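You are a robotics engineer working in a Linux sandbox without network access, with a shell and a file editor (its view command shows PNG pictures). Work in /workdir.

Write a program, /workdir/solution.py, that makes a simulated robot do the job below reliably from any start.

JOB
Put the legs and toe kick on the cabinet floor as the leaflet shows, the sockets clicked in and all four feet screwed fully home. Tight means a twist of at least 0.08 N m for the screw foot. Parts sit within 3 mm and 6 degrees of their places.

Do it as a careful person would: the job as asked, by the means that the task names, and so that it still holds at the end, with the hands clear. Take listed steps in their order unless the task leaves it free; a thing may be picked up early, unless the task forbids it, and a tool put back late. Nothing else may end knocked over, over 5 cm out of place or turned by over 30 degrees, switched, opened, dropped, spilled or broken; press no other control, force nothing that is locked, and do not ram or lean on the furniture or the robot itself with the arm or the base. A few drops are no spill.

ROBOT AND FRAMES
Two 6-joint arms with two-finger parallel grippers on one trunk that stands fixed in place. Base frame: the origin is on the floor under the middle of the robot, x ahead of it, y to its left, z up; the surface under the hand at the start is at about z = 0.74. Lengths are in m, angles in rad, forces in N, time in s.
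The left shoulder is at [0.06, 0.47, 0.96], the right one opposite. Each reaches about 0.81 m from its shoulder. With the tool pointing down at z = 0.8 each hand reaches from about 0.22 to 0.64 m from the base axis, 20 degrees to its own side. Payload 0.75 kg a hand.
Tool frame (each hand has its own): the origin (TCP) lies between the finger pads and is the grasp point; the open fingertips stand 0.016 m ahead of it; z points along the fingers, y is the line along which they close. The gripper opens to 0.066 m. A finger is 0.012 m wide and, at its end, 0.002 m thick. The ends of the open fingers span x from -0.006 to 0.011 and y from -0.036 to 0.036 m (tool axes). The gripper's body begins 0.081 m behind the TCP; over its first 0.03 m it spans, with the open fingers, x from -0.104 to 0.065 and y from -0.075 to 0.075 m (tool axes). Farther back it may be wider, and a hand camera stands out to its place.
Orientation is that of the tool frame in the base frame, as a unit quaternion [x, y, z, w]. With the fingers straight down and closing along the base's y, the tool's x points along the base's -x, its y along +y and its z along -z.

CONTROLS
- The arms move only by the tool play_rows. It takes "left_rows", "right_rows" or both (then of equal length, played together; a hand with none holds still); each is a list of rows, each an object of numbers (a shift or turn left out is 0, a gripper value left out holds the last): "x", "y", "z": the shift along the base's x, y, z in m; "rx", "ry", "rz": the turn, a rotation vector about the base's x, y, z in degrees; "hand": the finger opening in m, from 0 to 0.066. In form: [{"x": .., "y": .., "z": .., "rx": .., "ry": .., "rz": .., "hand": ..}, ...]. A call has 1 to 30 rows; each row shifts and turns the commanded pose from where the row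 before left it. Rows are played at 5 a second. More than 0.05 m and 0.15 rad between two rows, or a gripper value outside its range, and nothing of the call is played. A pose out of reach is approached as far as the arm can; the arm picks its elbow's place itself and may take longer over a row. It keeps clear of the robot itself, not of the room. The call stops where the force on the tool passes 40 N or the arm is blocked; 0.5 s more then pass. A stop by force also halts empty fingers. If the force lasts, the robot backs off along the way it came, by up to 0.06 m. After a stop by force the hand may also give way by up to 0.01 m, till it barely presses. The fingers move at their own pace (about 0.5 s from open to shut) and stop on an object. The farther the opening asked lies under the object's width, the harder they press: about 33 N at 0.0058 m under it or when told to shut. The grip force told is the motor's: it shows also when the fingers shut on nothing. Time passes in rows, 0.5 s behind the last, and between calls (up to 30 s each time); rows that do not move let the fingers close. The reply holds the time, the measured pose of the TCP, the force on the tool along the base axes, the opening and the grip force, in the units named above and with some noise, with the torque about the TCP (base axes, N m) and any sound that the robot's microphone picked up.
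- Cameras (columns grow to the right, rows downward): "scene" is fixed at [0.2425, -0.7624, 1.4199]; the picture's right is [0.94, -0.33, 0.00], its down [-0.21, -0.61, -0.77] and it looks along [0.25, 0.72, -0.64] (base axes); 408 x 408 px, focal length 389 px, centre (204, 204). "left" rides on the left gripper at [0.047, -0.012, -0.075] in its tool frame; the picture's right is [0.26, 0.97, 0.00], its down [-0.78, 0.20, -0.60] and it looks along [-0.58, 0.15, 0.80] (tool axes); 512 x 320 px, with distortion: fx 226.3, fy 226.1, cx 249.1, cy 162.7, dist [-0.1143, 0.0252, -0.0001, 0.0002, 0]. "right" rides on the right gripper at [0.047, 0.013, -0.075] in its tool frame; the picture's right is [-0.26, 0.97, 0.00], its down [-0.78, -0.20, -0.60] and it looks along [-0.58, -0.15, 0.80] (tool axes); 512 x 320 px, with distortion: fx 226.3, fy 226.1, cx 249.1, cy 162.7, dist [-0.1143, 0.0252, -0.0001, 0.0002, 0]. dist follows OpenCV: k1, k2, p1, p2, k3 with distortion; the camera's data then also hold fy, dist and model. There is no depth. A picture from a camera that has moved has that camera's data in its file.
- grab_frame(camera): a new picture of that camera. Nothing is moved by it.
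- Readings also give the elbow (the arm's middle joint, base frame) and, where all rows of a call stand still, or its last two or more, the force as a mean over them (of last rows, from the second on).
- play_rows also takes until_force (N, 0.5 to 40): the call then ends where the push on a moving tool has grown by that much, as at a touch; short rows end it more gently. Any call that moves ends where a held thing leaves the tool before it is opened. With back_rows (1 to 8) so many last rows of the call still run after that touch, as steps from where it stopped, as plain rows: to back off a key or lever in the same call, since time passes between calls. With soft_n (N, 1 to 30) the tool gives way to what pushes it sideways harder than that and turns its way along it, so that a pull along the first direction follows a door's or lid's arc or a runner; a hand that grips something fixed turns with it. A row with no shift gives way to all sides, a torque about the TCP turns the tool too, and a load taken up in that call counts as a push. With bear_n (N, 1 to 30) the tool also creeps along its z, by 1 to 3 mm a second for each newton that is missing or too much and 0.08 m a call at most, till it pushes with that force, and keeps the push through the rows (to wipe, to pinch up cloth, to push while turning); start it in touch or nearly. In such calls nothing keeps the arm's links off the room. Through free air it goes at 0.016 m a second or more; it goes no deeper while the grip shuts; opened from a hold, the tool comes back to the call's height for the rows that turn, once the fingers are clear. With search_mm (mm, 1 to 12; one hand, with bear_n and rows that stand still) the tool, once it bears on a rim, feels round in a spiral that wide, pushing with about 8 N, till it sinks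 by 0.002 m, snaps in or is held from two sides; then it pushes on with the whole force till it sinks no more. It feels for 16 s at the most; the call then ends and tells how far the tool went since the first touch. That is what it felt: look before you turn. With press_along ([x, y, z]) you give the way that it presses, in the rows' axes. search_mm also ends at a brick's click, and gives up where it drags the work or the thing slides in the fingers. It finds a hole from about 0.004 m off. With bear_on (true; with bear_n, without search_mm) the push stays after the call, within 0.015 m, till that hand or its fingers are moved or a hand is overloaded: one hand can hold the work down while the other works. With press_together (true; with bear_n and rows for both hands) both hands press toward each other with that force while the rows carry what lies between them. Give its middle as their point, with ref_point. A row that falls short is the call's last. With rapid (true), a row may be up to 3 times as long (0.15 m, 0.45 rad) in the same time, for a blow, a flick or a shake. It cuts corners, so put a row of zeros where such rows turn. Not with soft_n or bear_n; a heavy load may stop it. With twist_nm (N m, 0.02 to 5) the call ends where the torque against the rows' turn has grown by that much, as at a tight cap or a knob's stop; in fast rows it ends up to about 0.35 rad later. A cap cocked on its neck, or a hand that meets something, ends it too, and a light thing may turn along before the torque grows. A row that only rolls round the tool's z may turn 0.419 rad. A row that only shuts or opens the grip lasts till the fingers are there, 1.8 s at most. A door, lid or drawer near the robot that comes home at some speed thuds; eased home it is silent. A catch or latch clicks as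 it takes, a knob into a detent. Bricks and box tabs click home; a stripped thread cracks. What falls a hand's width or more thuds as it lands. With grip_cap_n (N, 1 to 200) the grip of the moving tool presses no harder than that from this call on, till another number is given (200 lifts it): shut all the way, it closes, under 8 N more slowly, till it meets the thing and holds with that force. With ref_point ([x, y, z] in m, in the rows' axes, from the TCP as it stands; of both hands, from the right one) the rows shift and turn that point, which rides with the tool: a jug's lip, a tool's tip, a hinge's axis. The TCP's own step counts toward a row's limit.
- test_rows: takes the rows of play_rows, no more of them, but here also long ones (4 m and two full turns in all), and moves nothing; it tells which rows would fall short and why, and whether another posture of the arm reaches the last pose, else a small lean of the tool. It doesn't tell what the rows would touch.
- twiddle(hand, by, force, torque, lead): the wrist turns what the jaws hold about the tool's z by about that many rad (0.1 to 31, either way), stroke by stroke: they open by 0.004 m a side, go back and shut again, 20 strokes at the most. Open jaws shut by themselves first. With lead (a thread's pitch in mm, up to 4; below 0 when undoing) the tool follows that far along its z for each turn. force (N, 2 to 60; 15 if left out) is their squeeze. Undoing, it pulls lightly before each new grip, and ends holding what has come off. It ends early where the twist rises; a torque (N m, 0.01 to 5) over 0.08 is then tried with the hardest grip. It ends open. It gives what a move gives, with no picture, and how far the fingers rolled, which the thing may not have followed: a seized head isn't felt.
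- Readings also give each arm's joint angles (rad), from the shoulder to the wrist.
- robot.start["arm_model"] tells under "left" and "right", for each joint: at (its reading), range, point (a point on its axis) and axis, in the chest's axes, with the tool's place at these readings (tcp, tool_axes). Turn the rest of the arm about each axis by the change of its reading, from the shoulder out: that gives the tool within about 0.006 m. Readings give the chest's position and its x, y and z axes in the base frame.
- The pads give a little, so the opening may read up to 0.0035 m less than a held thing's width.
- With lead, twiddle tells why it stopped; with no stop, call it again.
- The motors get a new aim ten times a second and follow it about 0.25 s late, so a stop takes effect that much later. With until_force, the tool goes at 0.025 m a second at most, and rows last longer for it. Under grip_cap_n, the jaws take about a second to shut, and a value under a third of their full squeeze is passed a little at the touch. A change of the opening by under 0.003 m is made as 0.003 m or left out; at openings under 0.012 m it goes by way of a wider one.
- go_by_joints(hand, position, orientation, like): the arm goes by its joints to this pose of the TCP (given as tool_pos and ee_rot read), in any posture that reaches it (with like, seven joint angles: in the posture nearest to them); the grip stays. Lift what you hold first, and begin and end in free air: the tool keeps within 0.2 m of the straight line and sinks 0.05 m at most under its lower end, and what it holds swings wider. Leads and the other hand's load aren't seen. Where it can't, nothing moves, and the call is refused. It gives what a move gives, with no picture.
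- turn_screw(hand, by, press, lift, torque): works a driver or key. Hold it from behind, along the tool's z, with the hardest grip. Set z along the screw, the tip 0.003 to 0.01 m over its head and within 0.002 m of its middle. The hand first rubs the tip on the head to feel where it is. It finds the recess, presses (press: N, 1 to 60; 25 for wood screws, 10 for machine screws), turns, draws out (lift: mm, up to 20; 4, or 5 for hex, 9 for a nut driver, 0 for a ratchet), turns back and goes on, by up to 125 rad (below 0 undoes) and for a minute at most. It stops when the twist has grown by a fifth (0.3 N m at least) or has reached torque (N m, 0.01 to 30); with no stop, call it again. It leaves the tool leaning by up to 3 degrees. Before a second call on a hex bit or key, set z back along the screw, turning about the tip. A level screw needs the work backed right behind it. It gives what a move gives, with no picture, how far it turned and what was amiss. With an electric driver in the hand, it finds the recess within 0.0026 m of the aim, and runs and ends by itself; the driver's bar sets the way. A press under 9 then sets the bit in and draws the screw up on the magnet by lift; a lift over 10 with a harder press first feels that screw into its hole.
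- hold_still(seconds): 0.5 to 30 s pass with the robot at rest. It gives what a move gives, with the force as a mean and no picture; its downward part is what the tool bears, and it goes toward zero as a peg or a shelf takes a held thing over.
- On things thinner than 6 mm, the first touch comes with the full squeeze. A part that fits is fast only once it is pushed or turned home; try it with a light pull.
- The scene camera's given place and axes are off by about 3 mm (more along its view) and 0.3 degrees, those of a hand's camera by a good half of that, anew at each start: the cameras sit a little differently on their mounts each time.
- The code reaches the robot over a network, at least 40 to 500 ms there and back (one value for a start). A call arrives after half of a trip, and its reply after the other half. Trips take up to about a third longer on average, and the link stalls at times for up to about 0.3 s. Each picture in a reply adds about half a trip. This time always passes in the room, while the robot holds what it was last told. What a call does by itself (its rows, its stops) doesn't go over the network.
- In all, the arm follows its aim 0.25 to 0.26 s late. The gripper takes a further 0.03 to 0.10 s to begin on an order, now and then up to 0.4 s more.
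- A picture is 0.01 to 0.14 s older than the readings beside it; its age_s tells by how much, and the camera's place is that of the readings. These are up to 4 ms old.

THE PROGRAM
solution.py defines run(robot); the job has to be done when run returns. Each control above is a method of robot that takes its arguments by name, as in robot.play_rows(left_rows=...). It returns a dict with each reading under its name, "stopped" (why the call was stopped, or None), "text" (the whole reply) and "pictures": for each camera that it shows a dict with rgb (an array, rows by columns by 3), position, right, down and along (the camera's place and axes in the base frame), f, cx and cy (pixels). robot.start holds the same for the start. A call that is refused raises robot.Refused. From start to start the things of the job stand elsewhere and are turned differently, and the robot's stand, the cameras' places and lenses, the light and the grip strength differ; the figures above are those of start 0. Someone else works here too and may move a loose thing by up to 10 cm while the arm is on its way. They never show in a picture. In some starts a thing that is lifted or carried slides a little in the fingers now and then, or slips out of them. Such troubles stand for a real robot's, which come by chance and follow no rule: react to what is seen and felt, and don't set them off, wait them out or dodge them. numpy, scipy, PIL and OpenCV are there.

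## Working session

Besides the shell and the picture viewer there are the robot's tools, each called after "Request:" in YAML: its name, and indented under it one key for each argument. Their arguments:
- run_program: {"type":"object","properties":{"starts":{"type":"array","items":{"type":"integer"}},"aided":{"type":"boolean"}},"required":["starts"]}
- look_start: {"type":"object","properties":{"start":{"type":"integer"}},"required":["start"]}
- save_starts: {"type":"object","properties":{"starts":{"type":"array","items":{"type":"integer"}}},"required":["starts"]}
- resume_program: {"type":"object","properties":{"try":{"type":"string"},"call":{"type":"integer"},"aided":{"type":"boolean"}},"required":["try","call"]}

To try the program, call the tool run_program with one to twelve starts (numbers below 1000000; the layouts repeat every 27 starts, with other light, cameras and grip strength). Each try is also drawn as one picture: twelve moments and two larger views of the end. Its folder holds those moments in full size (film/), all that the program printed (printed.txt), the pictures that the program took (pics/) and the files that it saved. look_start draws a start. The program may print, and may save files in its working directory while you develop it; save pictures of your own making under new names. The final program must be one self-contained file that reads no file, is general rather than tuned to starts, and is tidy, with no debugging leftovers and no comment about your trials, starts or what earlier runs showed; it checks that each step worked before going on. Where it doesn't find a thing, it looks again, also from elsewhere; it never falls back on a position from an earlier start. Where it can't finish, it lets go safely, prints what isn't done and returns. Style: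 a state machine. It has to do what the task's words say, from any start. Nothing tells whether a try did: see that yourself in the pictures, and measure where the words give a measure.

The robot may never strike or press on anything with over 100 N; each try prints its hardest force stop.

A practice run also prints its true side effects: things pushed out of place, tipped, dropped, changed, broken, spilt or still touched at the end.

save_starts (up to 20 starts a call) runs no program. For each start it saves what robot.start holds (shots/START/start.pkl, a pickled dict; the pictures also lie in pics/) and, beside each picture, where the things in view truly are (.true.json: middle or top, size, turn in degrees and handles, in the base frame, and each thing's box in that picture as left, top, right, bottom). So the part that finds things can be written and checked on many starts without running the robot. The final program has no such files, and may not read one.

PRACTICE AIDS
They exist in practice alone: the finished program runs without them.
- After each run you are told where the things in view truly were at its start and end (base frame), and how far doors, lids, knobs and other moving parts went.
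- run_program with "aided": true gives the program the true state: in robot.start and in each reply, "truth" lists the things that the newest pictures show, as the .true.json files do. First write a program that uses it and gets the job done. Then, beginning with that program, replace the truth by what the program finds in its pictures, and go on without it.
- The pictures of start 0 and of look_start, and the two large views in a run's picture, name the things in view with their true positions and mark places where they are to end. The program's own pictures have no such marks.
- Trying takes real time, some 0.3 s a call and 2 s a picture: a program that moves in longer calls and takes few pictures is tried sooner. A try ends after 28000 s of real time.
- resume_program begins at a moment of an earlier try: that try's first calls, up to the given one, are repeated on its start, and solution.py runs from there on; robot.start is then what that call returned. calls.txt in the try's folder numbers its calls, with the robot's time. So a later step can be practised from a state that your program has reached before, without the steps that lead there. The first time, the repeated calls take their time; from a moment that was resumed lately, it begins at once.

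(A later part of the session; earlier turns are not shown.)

```bash
cd /workdir && wc -l src/* && cat src/40_arm.py
```

```text
  116 src/10_geometry.py
  198 src/20_shapes.py
  286 src/40_arm.py
  217 src/50_vision.py
  125 src/55_finders.py
  382 src/60_plan.py
  482 src/70_skills.py
  221 src/80_job.py
 2027 total
# ---------------------------------------------------------------- arms

UPPER_ARM, ELBOW_SET = np.hypot(0.05955, 0.3), np.arctan2(0.05955, 0.3)
FOREARM, WRIST_TO_TCP = 0.3, 0.1997
JOINT_LOW = np.array([-2.9, -1.2, 0.42, -2.9, -1.7, -2.95])
JOINT_HIGH = np.array([2.9, 1.24, 2.9, 2.9, 2.1, 2.95])
SHOULDER_MOST, WRIST_LEAST = 1.21, 0.11
# The straighter the elbow, the larger is the force that the joints' friction reads as.
ELBOW_LEAST, ELBOW_STRETCHED, ELBOW_ON_THE_WAY = 0.58, 0.8, 0.84
STIFFNESS = np.array([32, 200, 170, 7.8, 28, 7.8])
RELUCTANCE = np.array([0.05, 0.1, 0.04, 0.03, 0.03, 0.01])
QUIVER = 0.001 * UP    # a row that shifts this little makes the arm take up small turns in full
OPEN = 0.066
# How far the true arm may differ from its readings: joint zeros, bending under its own weight,
# link lengths, lean and place of the shoulder, place and aim of the camera.
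ERROR_SPREAD = np.repeat([0.02, 0.05, 0.02, 0.01, 0.003, 0.006, 0.006, 0.002, 0.005], [3, 3, 2, 2, 2, 2, 3, 3, 3])


def weight_on(q):
    """Measures of the gravity torque on the second to fifth joint."""
    upper, fore = q[1] + ELBOW_SET, q[1] + q[2]
    hand = np.cos(q[4]) * np.sin(fore) + np.sin(q[4]) * np.cos(q[3]) * np.cos(fore)
    elbow = 1.27 * FOREARM * np.sin(fore) + 0.054 * hand
    return np.array([2.05 * UPPER_ARM * np.sin(upper) + elbow, elbow,
                     -np.sin(q[3]) * np.sin(q[4]) * np.sin(fore),
                     np.cos(q[4]) * np.cos(q[3]) * np.sin(fore) + np.sin(q[4]) * np.cos(fore)])


def sag(q):
    """How far the joints hang beyond their aim."""
    return np.array([0, 0.005 + 0.026 * weight_on(q)[0], 0.006, 0, 0, 0])


def stiction(q):
    """How far the aim must lead a joint before it moves."""
    return np.array([0.003, 0.008 + 0.014 * weight_on(q)[0], 0.006, 0.003, 0.003, 0.004])


class Chain:
    """Kinematics of one arm, from its joint readings to its tool, with a set of errors."""

    def __init__(self, side, errors=0 * ERROR_SPREAD):
        self.errors = errors
        self.shoulder = Pose(errors[14:17] + [0.06, 0.47 * side, 0.96], matrix_of([*errors[12:14], 0]))
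        self.upper, self.fore = UPPER_ARM + errors[10], FOREARM + errors[11]

    def bend(self, q):
        return self.errors[:6] + np.r_[0, self.errors[6:10] * (weight_on(q) - [0.6, 0.35, 0, 0]), 0]

    def pose(self, q):
        q = q + self.bend(q)
        upper, fore = (rot_z(q[0]) @ rot_y(q[1] + angle) for angle in (ELBOW_SET, q[2]))
        hand = fore @ rot_z(q[3]) @ rot_y(q[4]) @ rot_z(q[5])
        return self.shoulder @ Pose((self.upper * upper + self.fore * fore + WRIST_TO_TCP * hand)[:, 2], hand)

    def wrist(self, q):
        return self.pose(q) @ [0, 0, -WRIST_TO_TCP]

    def solve(self, pose):
        """Joint readings for a tool pose, elbow up; a stretched arm if it is too far."""
        pose = self.shoulder.inverse @ pose
        wrist = pose @ [0, 0, -WRIST_TO_TCP]
        cosine = (wrist @ wrist - self.upper ** 2 - self.fore ** 2) / (2 * self.upper * self.fore)
        elbow = np.arccos(np.clip(cosine, -1, 1))
        upper = (np.arctan2(length(wrist[:2]), wrist[2])
                 - np.arctan2(self.fore * np.sin(elbow), self.upper + self.fore * np.cos(elbow)))
        swing = np.arctan2(wrist[1], wrist[0])
        hand = (rot_z(swing) @ rot_y(upper + elbow)).T @ pose.R
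        q = np.array([swing, upper - ELBOW_SET, elbow + ELBOW_SET, np.arctan2(hand[1, 2], hand[0, 2]),
                      np.arccos(np.clip(hand[2, 2], -1, 1)), np.arctan2(hand[2, 1], -hand[2, 0])])
        return q - self.bend(q - self.bend(q))

    def joints(self, pose, elbow=0.0):
        """As solve, but None where the arm cannot take that pose with its elbow bent so far."""
        q = self.solve(pose)
        return q if np.all((q > JOINT_LOW) & (q < JOINT_HIGH)) and q[2] > elbow else None

    def slopes(self, q, tip=Pose([0, 0, 0])):
        """How a frame on the tool shifts and turns with each joint."""
        here = self.pose(q) @ tip
        return np.array([here.way_to(self.pose(q + 1e-4 * d) @ tip) / 1e-4 for d in np.eye(6)]).T


def camera_pose(picture):
    axes = np.array([picture["right"], picture["down"], picture["along"]], float).T
    return Pose(picture["position"], Rotation.from_matrix(axes).as_matrix())


class Arm:
    """One arm: its readings, and moves that allow for the sag and friction of its joints."""

    def __init__(self, robot, name):
        self.robot, self.name = robot, name
        self.side = 1 if name == "left" else -1
        self.ideal = self.chain = Chain(self.side)
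        self.heard, self.mat = "", None
        self.carried = None  # a Thing whose pose is in the tool frame
        self.note(robot.start)
        self.mount = self.ideal.pose(self.q).inverse @ camera_pose(robot.start["pictures"][name])
        self.aim, self.lead = self.q - sag(self.q), np.zeros(6)
        self.adrift = True   # the commanded pose is not known exactly, as after a stop

    def note(self, reply):
        self.q = self.ideal.solve(Pose(reply[self.name + "_tool_pos"],
                                       Rotation.from_quat(reply[self.name + "_ee_rot"]).as_matrix()))
        self.opening = reply[self.name + "_opening"]
        self.force = np.array(reply.get(self.name + "_mean force", reply[self.name + "_contact_force"]))
        self.heard += " ".join(line for line in reply["text"].split("\n") if "heard" in line)

    @property
    def pose(self):
        return self.chain.pose(self.q)

    @property
    def body(self):
        """Points on the hand and its load, in the tool frame."""
        if not self.carried:
            return hand_shape(OPEN).skin
        return np.vstack([hand_shape(self.carried.shape.grip_width).skin, self.carried.skin])

    def camera_on(self, chain):
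        """The camera's pose in the tool frame."""
        return self.mount.nudged(chain.errors[17:])

    def stance(self, place, tilt=0.0):
        """Tool pose at a place, fingers down but tilted away from the shoulder."""
        away = place - self.chain.shoulder.p
        return Pose(place, rot_z(np.arctan2(away[1], away[0])) @ rot_y(-tilt) @ DOWN)

    def viewpoint(self, target, height, tilt, spin, lean=0):
        """A tool pose at a height from which the camera sees a spot of the table past the fingers.

        The angles are in degrees and mirrored for the right arm; the tilt grows until the arm reaches.
        """
        target = np.array([*target[:2], TABLE])
        for angle in np.radians(np.arange(tilt, 70, 5)):
            R = self.stance(target, angle).R @ rot_x(np.radians(lean * self.side)) @ rot_z(np.radians(-spin * self.side))
            eye, sight = R @ self.mount.p, R @ self.mount.R @ [0, -0.3, 1]
            pose = Pose(target - eye - sight * (TABLE - height - eye[2]) / sight[2], R)
            if self.chain.joints(pose, ELBOW_ON_THE_WAY) is not None:
                return pose
        return None

    def engage(self):
        """Command a known pose, which all later rows count from."""
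        self.aim, self.lead, self.adrift = self.q - sag(self.q), np.zeros(6), False
        pose = self.ideal.pose(self.aim)
        self.note(self.robot.go_by_joints(hand=self.name, position=pose.p.tolist(),
                                          orientation=Rotation.from_matrix(pose.R).as_quat().tolist()))

    def play(self, aims, hand=None, rest=0, **options):
        """Command these joint aims one after another; returns why that was stopped, if it was."""
        steps, last = [], self.aim
        for aim in aims:
            way = self.ideal.pose(last).way_to(self.ideal.pose(aim))
            turn = 0.13 if abs(aim - last)[:5].any() else 0.3
            count = 1 + int(max(length(way[:3]) / 0.04, length(way[3:]) / turn, abs(aim - last).max() / turn))
            steps += list(np.linspace(last, aim, count + 1)[1:])
            last = aim
        if rest:
            steps += [self.ideal.solve(self.ideal.pose(last).shifted(QUIVER))] + [last] * rest
        for first in range(0, len(steps), 30):
            rows = []
            for aim in steps[first:first + 30]:
                way = self.ideal.pose(self.aim).way_to(self.ideal.pose(aim))
                rows.append(dict(zip(("x", "y", "z", "rx", "ry", "rz"), np.r_[way[:3], np.degrees(way[3:])].tolist())))
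                self.lead = np.clip(self.lead + aim + sag(aim) - self.aim - sag(self.aim), -stiction(aim), stiction(aim))
                self.aim = aim
            if hand is not None:
                rows[0]["hand"] = float(hand)
            reply = self.robot.play_rows(**{self.name + "_rows": rows}, **options)
            self.note(reply)
            if reply["stopped"]:
                self.aim, self.lead, self.adrift = self.q.copy(), np.zeros(6), True
            if self.carried and self.opening < self.carried.shape.grip_width - 0.006:
                lost, self.carried = self.carried, None
                raise Trouble(f"the {lost.shape.name} slipped out of the {self.name} hand")
            if reply["stopped"]:
                return reply["stopped"]
        return None

    def stairs(self, path):
        """The path as (joints, heading), with shoulder and elbow taking turns where the arm is stretched.

        There their friction reads as a force that stops the arm, unless both bear the same way:
        up (heading -1) or down (1). Small changes of the elbow, which hardly shift the tool, are left out.
        """
        def with_arm(q, shoulder, elbow):
            moved = np.r_[q[0], shoulder, elbow, q[3:]]
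            return self.chain.solve(self.chain.pose(q).shifted(self.chain.wrist(moved) - self.chain.wrist(q)))

        steps = [(self.q, 0)]
        for q in path:
            last = steps[-1][0]
            if min(last[2], q[2]) > ELBOW_STRETCHED - 0.02:
                steps.append((q, 0))
                continue
            if abs(q - last)[2] < 0.03:
                q = with_arm(q, q[1] + (q - last)[2] / 2, last[2])
            marks = np.linspace(last, q, 2 + int(abs(q - last)[2] / 0.08))
            for before, after in zip(marks, marks[1:]):
                corner = with_arm(after, *np.minimum(before, after)[1:3])
                for heading, start, end in ((-1, before, corner), (1, corner, after)):
                    if (way := abs(end - start)[1:3].max()) > 0.0015:
                        steps += [steps[-1]] + [(start, heading)] * 2 if steps[-1][1] != heading else []
                        steps += [(step, heading) for step in np.linspace(start, end, 2 + int(way / 0.025))[1:]]
            steps.append((q, steps[-1][1]))
        return steps[1:]

    def follow(self, path, **options):
        """Bring the joints themselves along a path, by aims that lead them."""
        aims, last, aim, lead = [], self.q, self.aim, self.lead
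        for q, heading in self.stairs(path):
            moves = abs(q - last) > 0.0015
            needed = np.where(moves, np.sign(q - last) * stiction(q), lead)
            if heading:
                needed[1:3] = heading * np.where(moves, stiction(q), np.maximum(heading * lead, 0.6 * stiction(q)))[1:3]
            aim = aim + (q - last) * moves + 0.85 * (needed - lead) - (sag(q) - sag(last))
            aims.append(aim)
            last, lead = np.where(moves, q, last), needed
        stopped = self.play(aims, **options)
        if not stopped:
            self.lead = lead
        return stopped

    def line(self, start, goal, step=0.02):
        """Joint path for a straight way of the tool, or None if part of it is out of reach."""
        way = start.way_to(goal)
        count = 1 + int(max(length(way[:3]) / step, length(way[3:]) / 0.12))
        path = [self.chain.joints(start.nudged(way * (i + 1) / count)) for i in range(count)]
        return None if any(q is None for q in path) else path

    def move(self, goal, step=0.02, **options):
        path = self.line(self.pose, goal, step)
        if path is None:
            raise Trouble(f"the {self.name} arm does not reach a pose")
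        return self.follow(path, **options)

    def settle(self, goal, tip=(0, 0, 0), within=0.0012, tries=4):
        """Correct until a tip on the tool is where the goal puts it; returns the miss.

        The joints do not take small steps well, so a slight lean is accepted to spare them.
        """
        tip = Pose(tip)
        weights = np.array([1, 1, 0.4] + [0.04 + 0.4 * length(tip.p[:2])] * 3)
        for left in range(tries, -1, -1):
            miss = weights * (self.pose @ tip).way_to(goal @ tip)
            if length(miss) < within or not left:
                return length(miss)
            slopes = weights[:, None] * self.chain.slopes(self.q, tip)
            step = np.linalg.solve(slopes.T @ slopes + np.diag(RELUCTANCE ** 2), slopes.T @ miss)
            self.follow([self.q + step], rest=1)

    def lower(self, goal, tip, stride=0.005):
        """Steer a tip straight down, step by step, until it is held up; returns the height that is left."""
        def height():
            return (self.pose @ tip - goal @ tip)[2]

        while (before := height()) > 0.0015:
            step = min(stride, before + 0.001)
            R = self.pose.nudged(0.3 * self.pose.way_to(goal)).R
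            if self.move(Pose(goal @ tip + (before - step) * UP - R @ tip, R), step=0.003, rest=1):
                break
            if before - height() < 0.25 * step:
                break
        return height()

    def set_fingers(self, opening):
        self.play([], hand=opening, rest=3)

    def press(self, force):
        """Press straight down with about this force, from where the tool is; 0 eases off."""
        give = -self.chain.slopes(self.q)[2] / STIFFNESS
        lead = np.sign(give * force) * stiction(self.q) * (abs(give) > 2e-4)
        return self.play([self.q - sag(self.q) + give * force + lead], rest=2)

    def roll(self, angle):
        """Turn the last joint alone to this reading."""
        return self.play([np.r_[self.aim[:5], angle]])

    def turn_pressing(self, force, rolls, twist):
        """Keep up a push along the fingers while the last joint goes through these readings, or until it meets a twist."""
        return self.press(0.7 * force) or self.play([self.aim] * 3 + [np.r_[self.aim[:5], roll] for roll in rolls],
                                                    bear_n=force, twist_nm=twist)
```

```bash
cd /workdir && cat src/60_plan.py
```

```text
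# ---------------------------------------------------------------- planning

HOVER = 0.055          # how high the hand stands over a grasp to look at it
EASY_REACH = 0.555     # from the shoulder, for work with the fingers straight down
LEAST_GAP = 0.006
OVER_PARTS = TABLE + 0.125   # an empty hand at this height clears any standing part, known or not
KICK_OPENING = 0.036
STRAINED = 10.0        # the effort of a stretched arm, which is a last resort
TURNS = np.radians(np.arange(0, 360, 15))


class Scene:
    """What is known to be where."""

    def __init__(self):
        self.table = self.rack = self.floor = self.kick = None
        self.loose = []
        self.placed = set()       # (part, hole) that are in their place
        self.turned = [0.0] * 4   # how far each foot has been screwed
        self.tight = set()        # holes whose foot is tight
        self.kick_hung = self.kick_down = False   # it is on the legs; it was seen to be all the way down

    def seat(self, part, hole):
        """Where a part sits over a hole, in the floor's frame."""
        sunk = THREAD_LENGTH * min(self.turned[hole] / THREAD_TURN, 1) if part is FOOT else 0
        return Pose(HOLES[hole] + (SEAT_HEIGHT[part] - sunk) * UP)

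    def mounted(self, part, hole):
        return Thing(part, self.floor.pose @ self.seat(part, hole))

    def parts(self, but_hole=None):
        return [self.mounted(part, hole) for part, hole in product(PARTS, range(4))
                if (part, hole) in self.placed and hole != but_hole]

    def built(self, but_hole=None):
        """All that is on the floor already."""
        return self.parts(but_hole) + [Thing(KICK, self.floor.pose @ KICK_SEAT)] * self.kick_hung

    def movable(self, but=None):
        return [thing for thing in self.loose + [self.kick] if thing is not None and thing is not but]

    def things(self, but=None, but_hole=None):
        return [self.floor] + self.built(but_hole) + self.movable(but)

    def within_table(self, points):
        """How far points are from the table's edges."""
        return -self.table.distance(points)

    def supports(self, spots):
        """Where things can stand: those spots that lie over the floor or the table, at the height of these."""
        on_floor = (abs(self.floor.pose.inverse @ spots) < FLOOR_HALF)[:, :2].all(1)
        return np.c_[spots[:, :2], TABLE + FLOOR_THICKNESS * on_floor][on_floor | (self.within_table(spots) > 0)]

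    def open_holes(self, part):
        return [hole for hole in range(4) if (part, hole) not in self.placed]


def gap(points, things):
    """The least distance from these points to the table and the things."""
    points = points.reshape(-1, 3)
    least, points = points[:, 2].min() - TABLE, points[points[:, 2] < TABLE + 0.17]
    for thing in things:
        near = points[length(points[:, :2] - thing.pose.p[:2]) < thing.shape.radius + 0.04]
        least = min(least, thing.distance(near).min(initial=0.04))
    return least


def backed(tool, distance):
    return tool @ Pose([0, 0, -distance])


def over(tool, height=HOVER):
    return tool.shifted(height * UP)


def lookout(tool):
    """Where the hand stands back from a grasp, so that its camera sees the spot past the fingers."""
    excess = max(np.pi - tool.lean - np.radians(50), 0)
    return backed(Pose(tool.p, matrix_of(excess * unit(np.cross(UP, tool.R[:, 2]))) @ tool.R), HOVER + 0.06 * excess)


def reach_to(arm, points):
    return length((points - arm.chain.shoulder.p)[..., :2])


def effort(arm, tool, opening, things):
    """How awkward it is to come to a tool pose from above; inf if impossible."""
    q = arm.chain.joints(tool, ELBOW_LEAST)
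    if q is None or q[1] > SHOULDER_MOST or q[4] < WRIST_LEAST:
        return np.inf
    poses = [tool, over(tool, HOVER / 2), over(tool, 0.07), lookout(tool)]
    if any(arm.chain.joints(pose) is None for pose in poses[2:]):
        return np.inf
    room = gap(np.array([pose @ hand_shape(opening).skin for pose in poses]), things)
    if room < LEAST_GAP:
        return np.inf
    strain = 5 * max(0.95 - q[2], 0) + STRAINED * (q[2] < ELBOW_STRETCHED)
    return strain + 0.3 * abs(q[3]) + 0.1 * abs(q[5]) + 100 * max(0.018 - room, 0)


def part_grasp(part, tilt=0.0, short=0.0):
    """A tool pose in the part's frame, the fingers tilted from its axis about their closing line.

    Stopping short, to take the part's top with the very tips, gains a little reach.
    """
    grasp = Pose(part.grip_height * UP, rot_y(-tilt) @ DOWN)
    return backed(Pose((part.height - 0.008) * UP, grasp.R), short) if short else grasp


def best_turn(arm, place, grasp, things, facing=None):
    """(effort, tool pose) for the best turn of a grasp about a round part's axis.

    facing is the side on which the camera is best placed.
    """
    away, options = place.p - arm.chain.shoulder.p, []
    for turn in TURNS + np.arctan2(away[1], away[0]) - (place @ grasp).yaw:
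        tool = place @ Pose([0, 0, 0], rot_z(turn)) @ grasp
        cost = effort(arm, tool, OPEN, things)
        options.append((cost + (0 if facing is None else 1 - facing @ tool.R[:, 0]), tool))
    return min(options, key=lambda option: option[0])


def part_picks(arms, thing, things):
    """Ways to take a standing part, as (arm, tool pose), the steepest first."""
    strained = []
    for short, tilt in product((0, 0.01, 0.013, 0.016), np.radians([0, 15, 25, 35, 45, 51, 55, 59, 62, 65])):
        for arm in sorted(arms, key=lambda arm: reach_to(arm, thing.pose.p)):
            cost, tool = best_turn(arm, thing.pose, part_grasp(thing.shape, tilt, short), things)
            if cost < STRAINED and short < 0.012:
                yield arm, tool
            elif cost < np.inf:
                strained.append((cost % STRAINED + 200 * short, arm, tool))
    yield from (option[1:] for option in sorted(strained, key=lambda option: option[0]))


def resting_places(scene, things):
    """Spots on the table or the floor where a small part can stand with room around it."""
    spots = lattice(np.arange(0.24, 0.59, 0.01), np.arange(-0.51, 0.52, 0.01), [TABLE])
    spots = spots[scene.within_table(spots) > 0.045]
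    local = scene.floor.pose.inverse @ spots
    beyond = (abs(local) - FLOOR_HALF)[:, :2].max(1)
    on_floor = (beyond < -0.025) & (length(local[:, None] - HOLES).min(1) > 0.042)
    spots[on_floor, 2] += FLOOR_THICKNESS
    spots = spots[on_floor | (beyond > 0.045)]
    for thing in things + [scene.rack]:
        if thing is not scene.floor:
            spots = spots[np.min([thing.distance(spots + z * UP) for z in (0.002, 0.03)], 0) > 0.045]
    return spots


def plan_rest(scene, arm, thing, grasp, taker, toward, keep_out=()):
    """Where an arm should stand a part so that the taker can grasp it from straight above."""
    things = scene.things(but=thing)
    spots = resting_places(scene, things + list(keep_out))
    spots = spots[(reach_to(taker, spots) < EASY_REACH) & (reach_to(arm, spots) < EASY_REACH + 0.2 * np.sin(
        np.arccos(abs(grasp.R[2, 2]))))]
    strain = sum(4 * abs(reach_to(a, spots) - 0.5) for a in {arm, taker})
    for spot in spots[np.argsort(length(spots - toward) + strain)][:80:2]:
        cost, tool = best_turn(arm, Pose(spot), grasp, things)
        if cost < 1.5 and best_turn(taker, Pose(spot), part_grasp(thing.shape), things)[0] < 1.5:
            return tool
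    return None


def plan_move(scene, arms, thing, taker=None, toward=None, keep_out=()):
    """(arm, tool pose to pick, tool pose to set down) that bring a part within the taker's easy reach."""
    for arm, pick in islice(part_picks(arms, thing, scene.things(but=thing)), 4):
        rest = plan_rest(scene, arm, thing, thing.pose.inverse @ pick, taker or arm,
                         thing.pose.p if toward is None else toward, keep_out)
        if rest is not None:
            return arm, pick, rest
    return None


def in_the_way(scene, arms, thing):
    """The loose things that keep the hands from a part, and the room that a hand needs there."""
    for arm, tool in part_picks(arms, thing, [scene.floor] + scene.built()):
        hands = [Thing(hand_shape(OPEN), pose) for pose in (tool, over(tool), lookout(tool))]
        points = np.array([hand.skin for hand in hands])
        room = Thing(Shape("room", [Box(points.min((0, 1)), points.max((0, 1)))]), Pose([0, 0, 0]))
        return [other for other in scene.movable(but=thing) if gap(points, [other]) < LEAST_GAP], [room]
    return [], []


def worst_reach(arms, floor):
    return np.min([reach_to(arm, floor @ HOLES) for arm in arms], 0).max()


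def floor_way(start, goal):
    """Poses of the floor on its way to a goal: first slid, then turned."""
    way = start.way_to(goal)
    slides = np.linspace(0, 1, 2 + int(length(way[:3]) / 0.01))[1:]
    turns = np.linspace(0, 1, 2 + int(length(way[3:]) / 0.05))[1:]
    return [start.nudged(way * np.repeat([a, b], 3)) for a, b in [(a, 0) for a in slides] + [(1, b) for b in turns]]


def plan_floor(scene, arms):
    """(way, things that block it) to a pose of the floor where all of its holes are in easy reach."""
    start, options = scene.floor.pose, []
    for x, y, lean, yaw in product(np.arange(0.35, 0.42, 0.005), np.arange(-0.08, 0.081, 0.01),
                                   np.radians([-10, -5, 0, 5, 10]), (-np.pi / 2, np.pi / 2)):
        goal = upright(x, y, yaw=yaw + lean)
        reach, turn = worst_reach(arms, goal), abs(wrap(goal.yaw - start.yaw))
        if reach < EASY_REACH - 0.005 and scene.within_table(goal @ HOLES).min() > 0.025:
            options.append((40 * max(reach - 0.53, 0) + 2 * length(goal.p - start.p) + turn + abs(lean) + (yaw > 0), goal))
    standing = [thing for thing in scene.movable() if thing.pose.p[2] < TABLE + 0.009] + [scene.rack]
    needed = [min(scene.floor.distance(thing.skin).min() - 0.002, 0.02) for thing in standing]
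    best = (np.inf, None, None)
    for cost, goal in sorted(options, key=lambda option: option[0]):
        if cost >= best[0]:
            break
        way = floor_way(start, goal)
        blockers = [thing for thing, least in zip(standing, needed)
                    if FLOOR.distance(np.array([pose.inverse @ thing.skin for pose in way])).min() < least]
        if scene.rack not in blockers and cost + 0.6 * len(blockers) < best[0]:
            best = (cost + 0.6 * len(blockers), way, blockers)
    return best[1:]


def plan_handle(scene, arms, way):
    """(arm, hole, grasp in the floor's frame) of a socket by which the floor can be led along a way."""
    options = []
    for arm, hole, turn in product(arms, range(4), TURNS):
        if (SOCKET, hole) in scene.placed:
            grasp = scene.seat(SOCKET, hole) @ Pose([0, 0, 0], rot_z(turn)) @ part_grasp(SOCKET)
            costs = [effort(arm, scene.floor.pose @ grasp, OPEN, scene.things(but_hole=hole))]
            costs += [effort(arm, pose @ grasp, OPEN, scene.movable()) for pose in way[::-3]]
            if max(costs) < np.inf:
                rolls = [arm.chain.solve(pose @ grasp)[5] for pose in [scene.floor.pose] + way]
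                if abs(np.diff(rolls)).max() < 1:
                    options.append((max(costs) + 1 - unit(HOLES[hole]) @ grasp.R[:, 0], arm, hole, grasp))
    return min(options, key=lambda option: option[0])[1:] if options else None


def kick_grasp(along, tilt, flip=0.0, lean=0.0):
    """A tool pose on the board's top edge: tilted in the board's plane, leaning out of it.

    A leaning hand goes deeper, since the edge comes down as the board turns in line with the fingers.
    """
    height = (KICK.height - 0.012) * (1 + np.cos(lean)) / 2
    return Pose([along, 0, height], rot_x(lean) @ rot_y(-tilt) @ rot_z(flip) @ DOWN)


def kick_opening(grasp):
    """Narrow, to stay clear of the rings, but wider for a hand that leans."""
    return round(KICK_OPENING + 0.03 * abs(grasp.R[1, 2]), 3)


def kick_effort(arm, pose, grasp, things):
    rings = Thing(Shape("rings", KICK.pieces[1:]), pose)
    tool = pose @ grasp
    body = tool @ np.vstack([piece.skin for piece in hand_shape(KICK_OPENING).pieces[4:]])
    if arm.chain.joints(tool) is None or gap(body, [Thing(KICK, pose)]) < LEAST_GAP:
        return np.inf
    return effort(arm, tool, kick_opening(grasp), things + [rings])


def hanging_grasps(scene, arms):
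    """(effort, arm, grasp) for the balanced grasps by which the toe kick can be lowered over the legs."""
    seat, things = scene.floor.pose @ KICK_SEAT, scene.things(but=scene.kick)
    options = [(kick_effort(arm, seat, grasp, things) + abs(tilt), arm, grasp) for arm in arms
               for tilt, flip in product(np.radians(np.arange(-40, 41, 10)), (0, np.pi))
               for grasp in [kick_grasp(0, tilt, flip)]]
    return sorted([option for option in options if option[0] < np.inf], key=lambda option: option[0])


def plan_hanging(scene, grasps, pose):
    """The best of these (effort, arm, grasp) that also takes the toe kick from a pose."""
    things = scene.things(but=scene.kick)
    options = [(cost + kick_effort(arm, pose, grasp, things), arm, grasp) for cost, arm, grasp in grasps]
    return min([option for option in options if option[0] < 3], key=lambda option: option[0], default=None)


def kick_picks(scene, arms, alongs, leans):
    """(effort, arm, grasp, grasp once the board has come in line with the fingers), the best first."""
    picks, things = [], scene.things(but=scene.kick)
    for arm, along, tilt, flip, lean in product(arms, both_ways(alongs), np.radians(np.arange(-60, 61, 10)),
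                                                (0, np.pi), np.radians(both_ways(leans))):
        grasp = kick_grasp(along, tilt, flip, lean)
        cost = kick_effort(arm, scene.kick.pose, grasp, things) + 12 * abs(along) + abs(tilt) + 12 * lean ** 2
        if cost < np.inf:
            picks.append((cost, arm, grasp, kick_grasp(along, tilt, flip) if abs(lean) > 0.1 else grasp))
    return sorted(picks, key=lambda pick: pick[0])


def plan_kick_slide(scene, picks):
    """(effort, arm, grasp, grasp once shut, way) that draws the toe kick lengthwise, by its end, to an arm's side.

    The way's last pose lies so much nearer that the hand can stand the board upright there.
    """
    fixed = [scene.floor] + scene.built()
    for cost, arm, grasp, held in picks:
        outward, shoulder = unit(grasp.p * [1, 0, 0]), scene.kick.pose.inverse @ arm.chain.shoulder.p
        way = [scene.kick.pose @ Pose(outward * step) for step in np.arange(0, shoulder @ outward - 0.19, 0.01)]
        if len(way) < 4 or any(kick_effort(arm, pose, grasp, fixed) == np.inf for pose in way[::-3]):
            continue
        for nearer in np.arange(0, 0.1, 0.01):
            rest = way[-1] @ Pose([0, np.sign(shoulder[1]) * nearer, 0])
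            if nearer and gap(over(rest, 0.02) @ KICK.skin, fixed + [scene.rack]) < LEAST_GAP:
                break
            if scene.within_table(rest @ KICK.skin).min() > 0.02 and (
                    held is grasp or kick_effort(arm, rest, held, fixed) < STRAINED):
                return cost + 1, arm, grasp, held, way + [rest]
    return None


def plan_kick_move(scene, arms, picks, keep_out):
    """(arm, grasp, grasp once shut, resting pose, things in the way) to carry the toe kick to where it is easy to take."""
    kick, fixed, options = scene.kick, [scene.floor] + scene.built(), []
    grasps = hanging_grasps(scene, arms)
    for x, y, yaw in product(np.arange(0.28, 0.6, 0.015), np.arange(-0.45, 0.46, 0.03), TURNS):
        pose = upright(x, y, yaw=yaw)
        ends = pose @ KICK.skin[[0, len(KICK.pieces[0].skin) - 1]]
        reach = min(reach_to(arm, pose.p) for arm in arms)
        if scene.within_table(ends).min() > 0.03 and ends[:, 0].max() < 0.64 and reach < 0.66:
            options.append((3 * length(pose.p - kick.pose.p) + 0.4 * abs(wrap(yaw - kick.pose.yaw))
                            + 8 * max(reach - 0.55, 0), pose))
    best = (np.inf,)
    for cost, pose in sorted(options, key=lambda option: option[0]):
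        if cost >= best[0]:
            break
        skin = pose @ KICK.skin
        if min(thing.distance(skin).min() for thing in [scene.floor, scene.rack, *keep_out]) < 0.016:
            continue
        blockers = [thing for thing in scene.loose if thing.distance(skin).min() < 0.02]
        others = fixed + [thing for thing in scene.loose if thing not in blockers]
        cost += 1.5 * len(blockers)
        if cost >= best[0] or min(thing.distance(skin).min() for thing in fixed) < 0.016:
            continue
        setting = [(extra - picks[0][0] + kick_effort(arm, pose, held, others), arm, grasp, held)
                   for extra, arm, grasp, held in picks[:4]]
        extra, arm, grasp, held = min(setting, key=lambda option: option[0])
        if cost + extra < best[0]:
            cost += extra + min([more + kick_effort(taker, pose, final, others) for more, taker, final in grasps],
                                default=0)
            if cost < best[0]:
                best = (cost, arm, grasp, held, pose, blockers)
    return best[1:] or None


def watching_posts(scene, arm):
    """Two tool poses, on the arm's own side of the floor, from which its camera sees the front legs."""
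    middle, posts = scene.floor.pose @ HOLES[:2].mean(0), []
    for bearing in np.radians([65, 115]):
        away = np.array([np.cos(bearing), arm.side * np.sin(bearing), 0])
        place = middle * [1, 1, 0] + 0.25 * away + 0.98 * UP
        posts.append(Pose(place, rot_z(np.arctan2(-away[1], -away[0])) @ rot_y(-0.55) @ DOWN))
    return posts


def route(arm, goal, things, margin):
    """Joint paths (up, across, down) that take the hand and its load to a goal, as low as is clear."""
    start, chain, body = arm.pose, arm.chain, arm.body

    def raised(pose, z):
        inward = unit((chain.shoulder.p - pose.p) * [1, 1, 0])
        for pull in np.arange(0, 0.15, 0.005):
            higher = pose.shifted(max(z - pose.p[2], 0) * UP + pull * inward)
            if chain.joints(higher, ELBOW_ON_THE_WAY) is not None:
                return higher
        return pose

    def room(path):
        return gap(np.array([chain.pose(q) @ body for q in path]), things)

    def shaft(low, high):
        return [chain.solve(low.nudged(low.way_to(high) * t)) for t in np.linspace(0, 1, 2 + int(length(high.p - low.p) / 0.02))]

    best = (-np.inf, None)
    for z in np.arange(min(start.p[2], goal.p[2]) if arm.carried else OVER_PARTS, 1.07, 0.012):
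        up, down = shaft(start, raised(start, z)), shaft(goal, raised(goal, z))[::-1]
        level = list(np.linspace(up[-1], down[0], 2 + int(abs(down[0] - up[-1]).max() / 0.05)))
        spare = min(room(level) - margin, room(up) - min(margin, room(up[:1]) - 0.003),
                    room(down) - min(margin, room(down[-1:]) - 0.003))
        best = max(best, (spare, up[1:] + up[-1:] * 2 + level[1:] + level[-1:] * 2 + down[1:]), key=lambda b: b[0])
        if spare >= 0:
            break
    if best[0] < LEAST_GAP - margin:
        raise Trouble(f"the {arm.name} hand has no clear way")
    return best[1]
```

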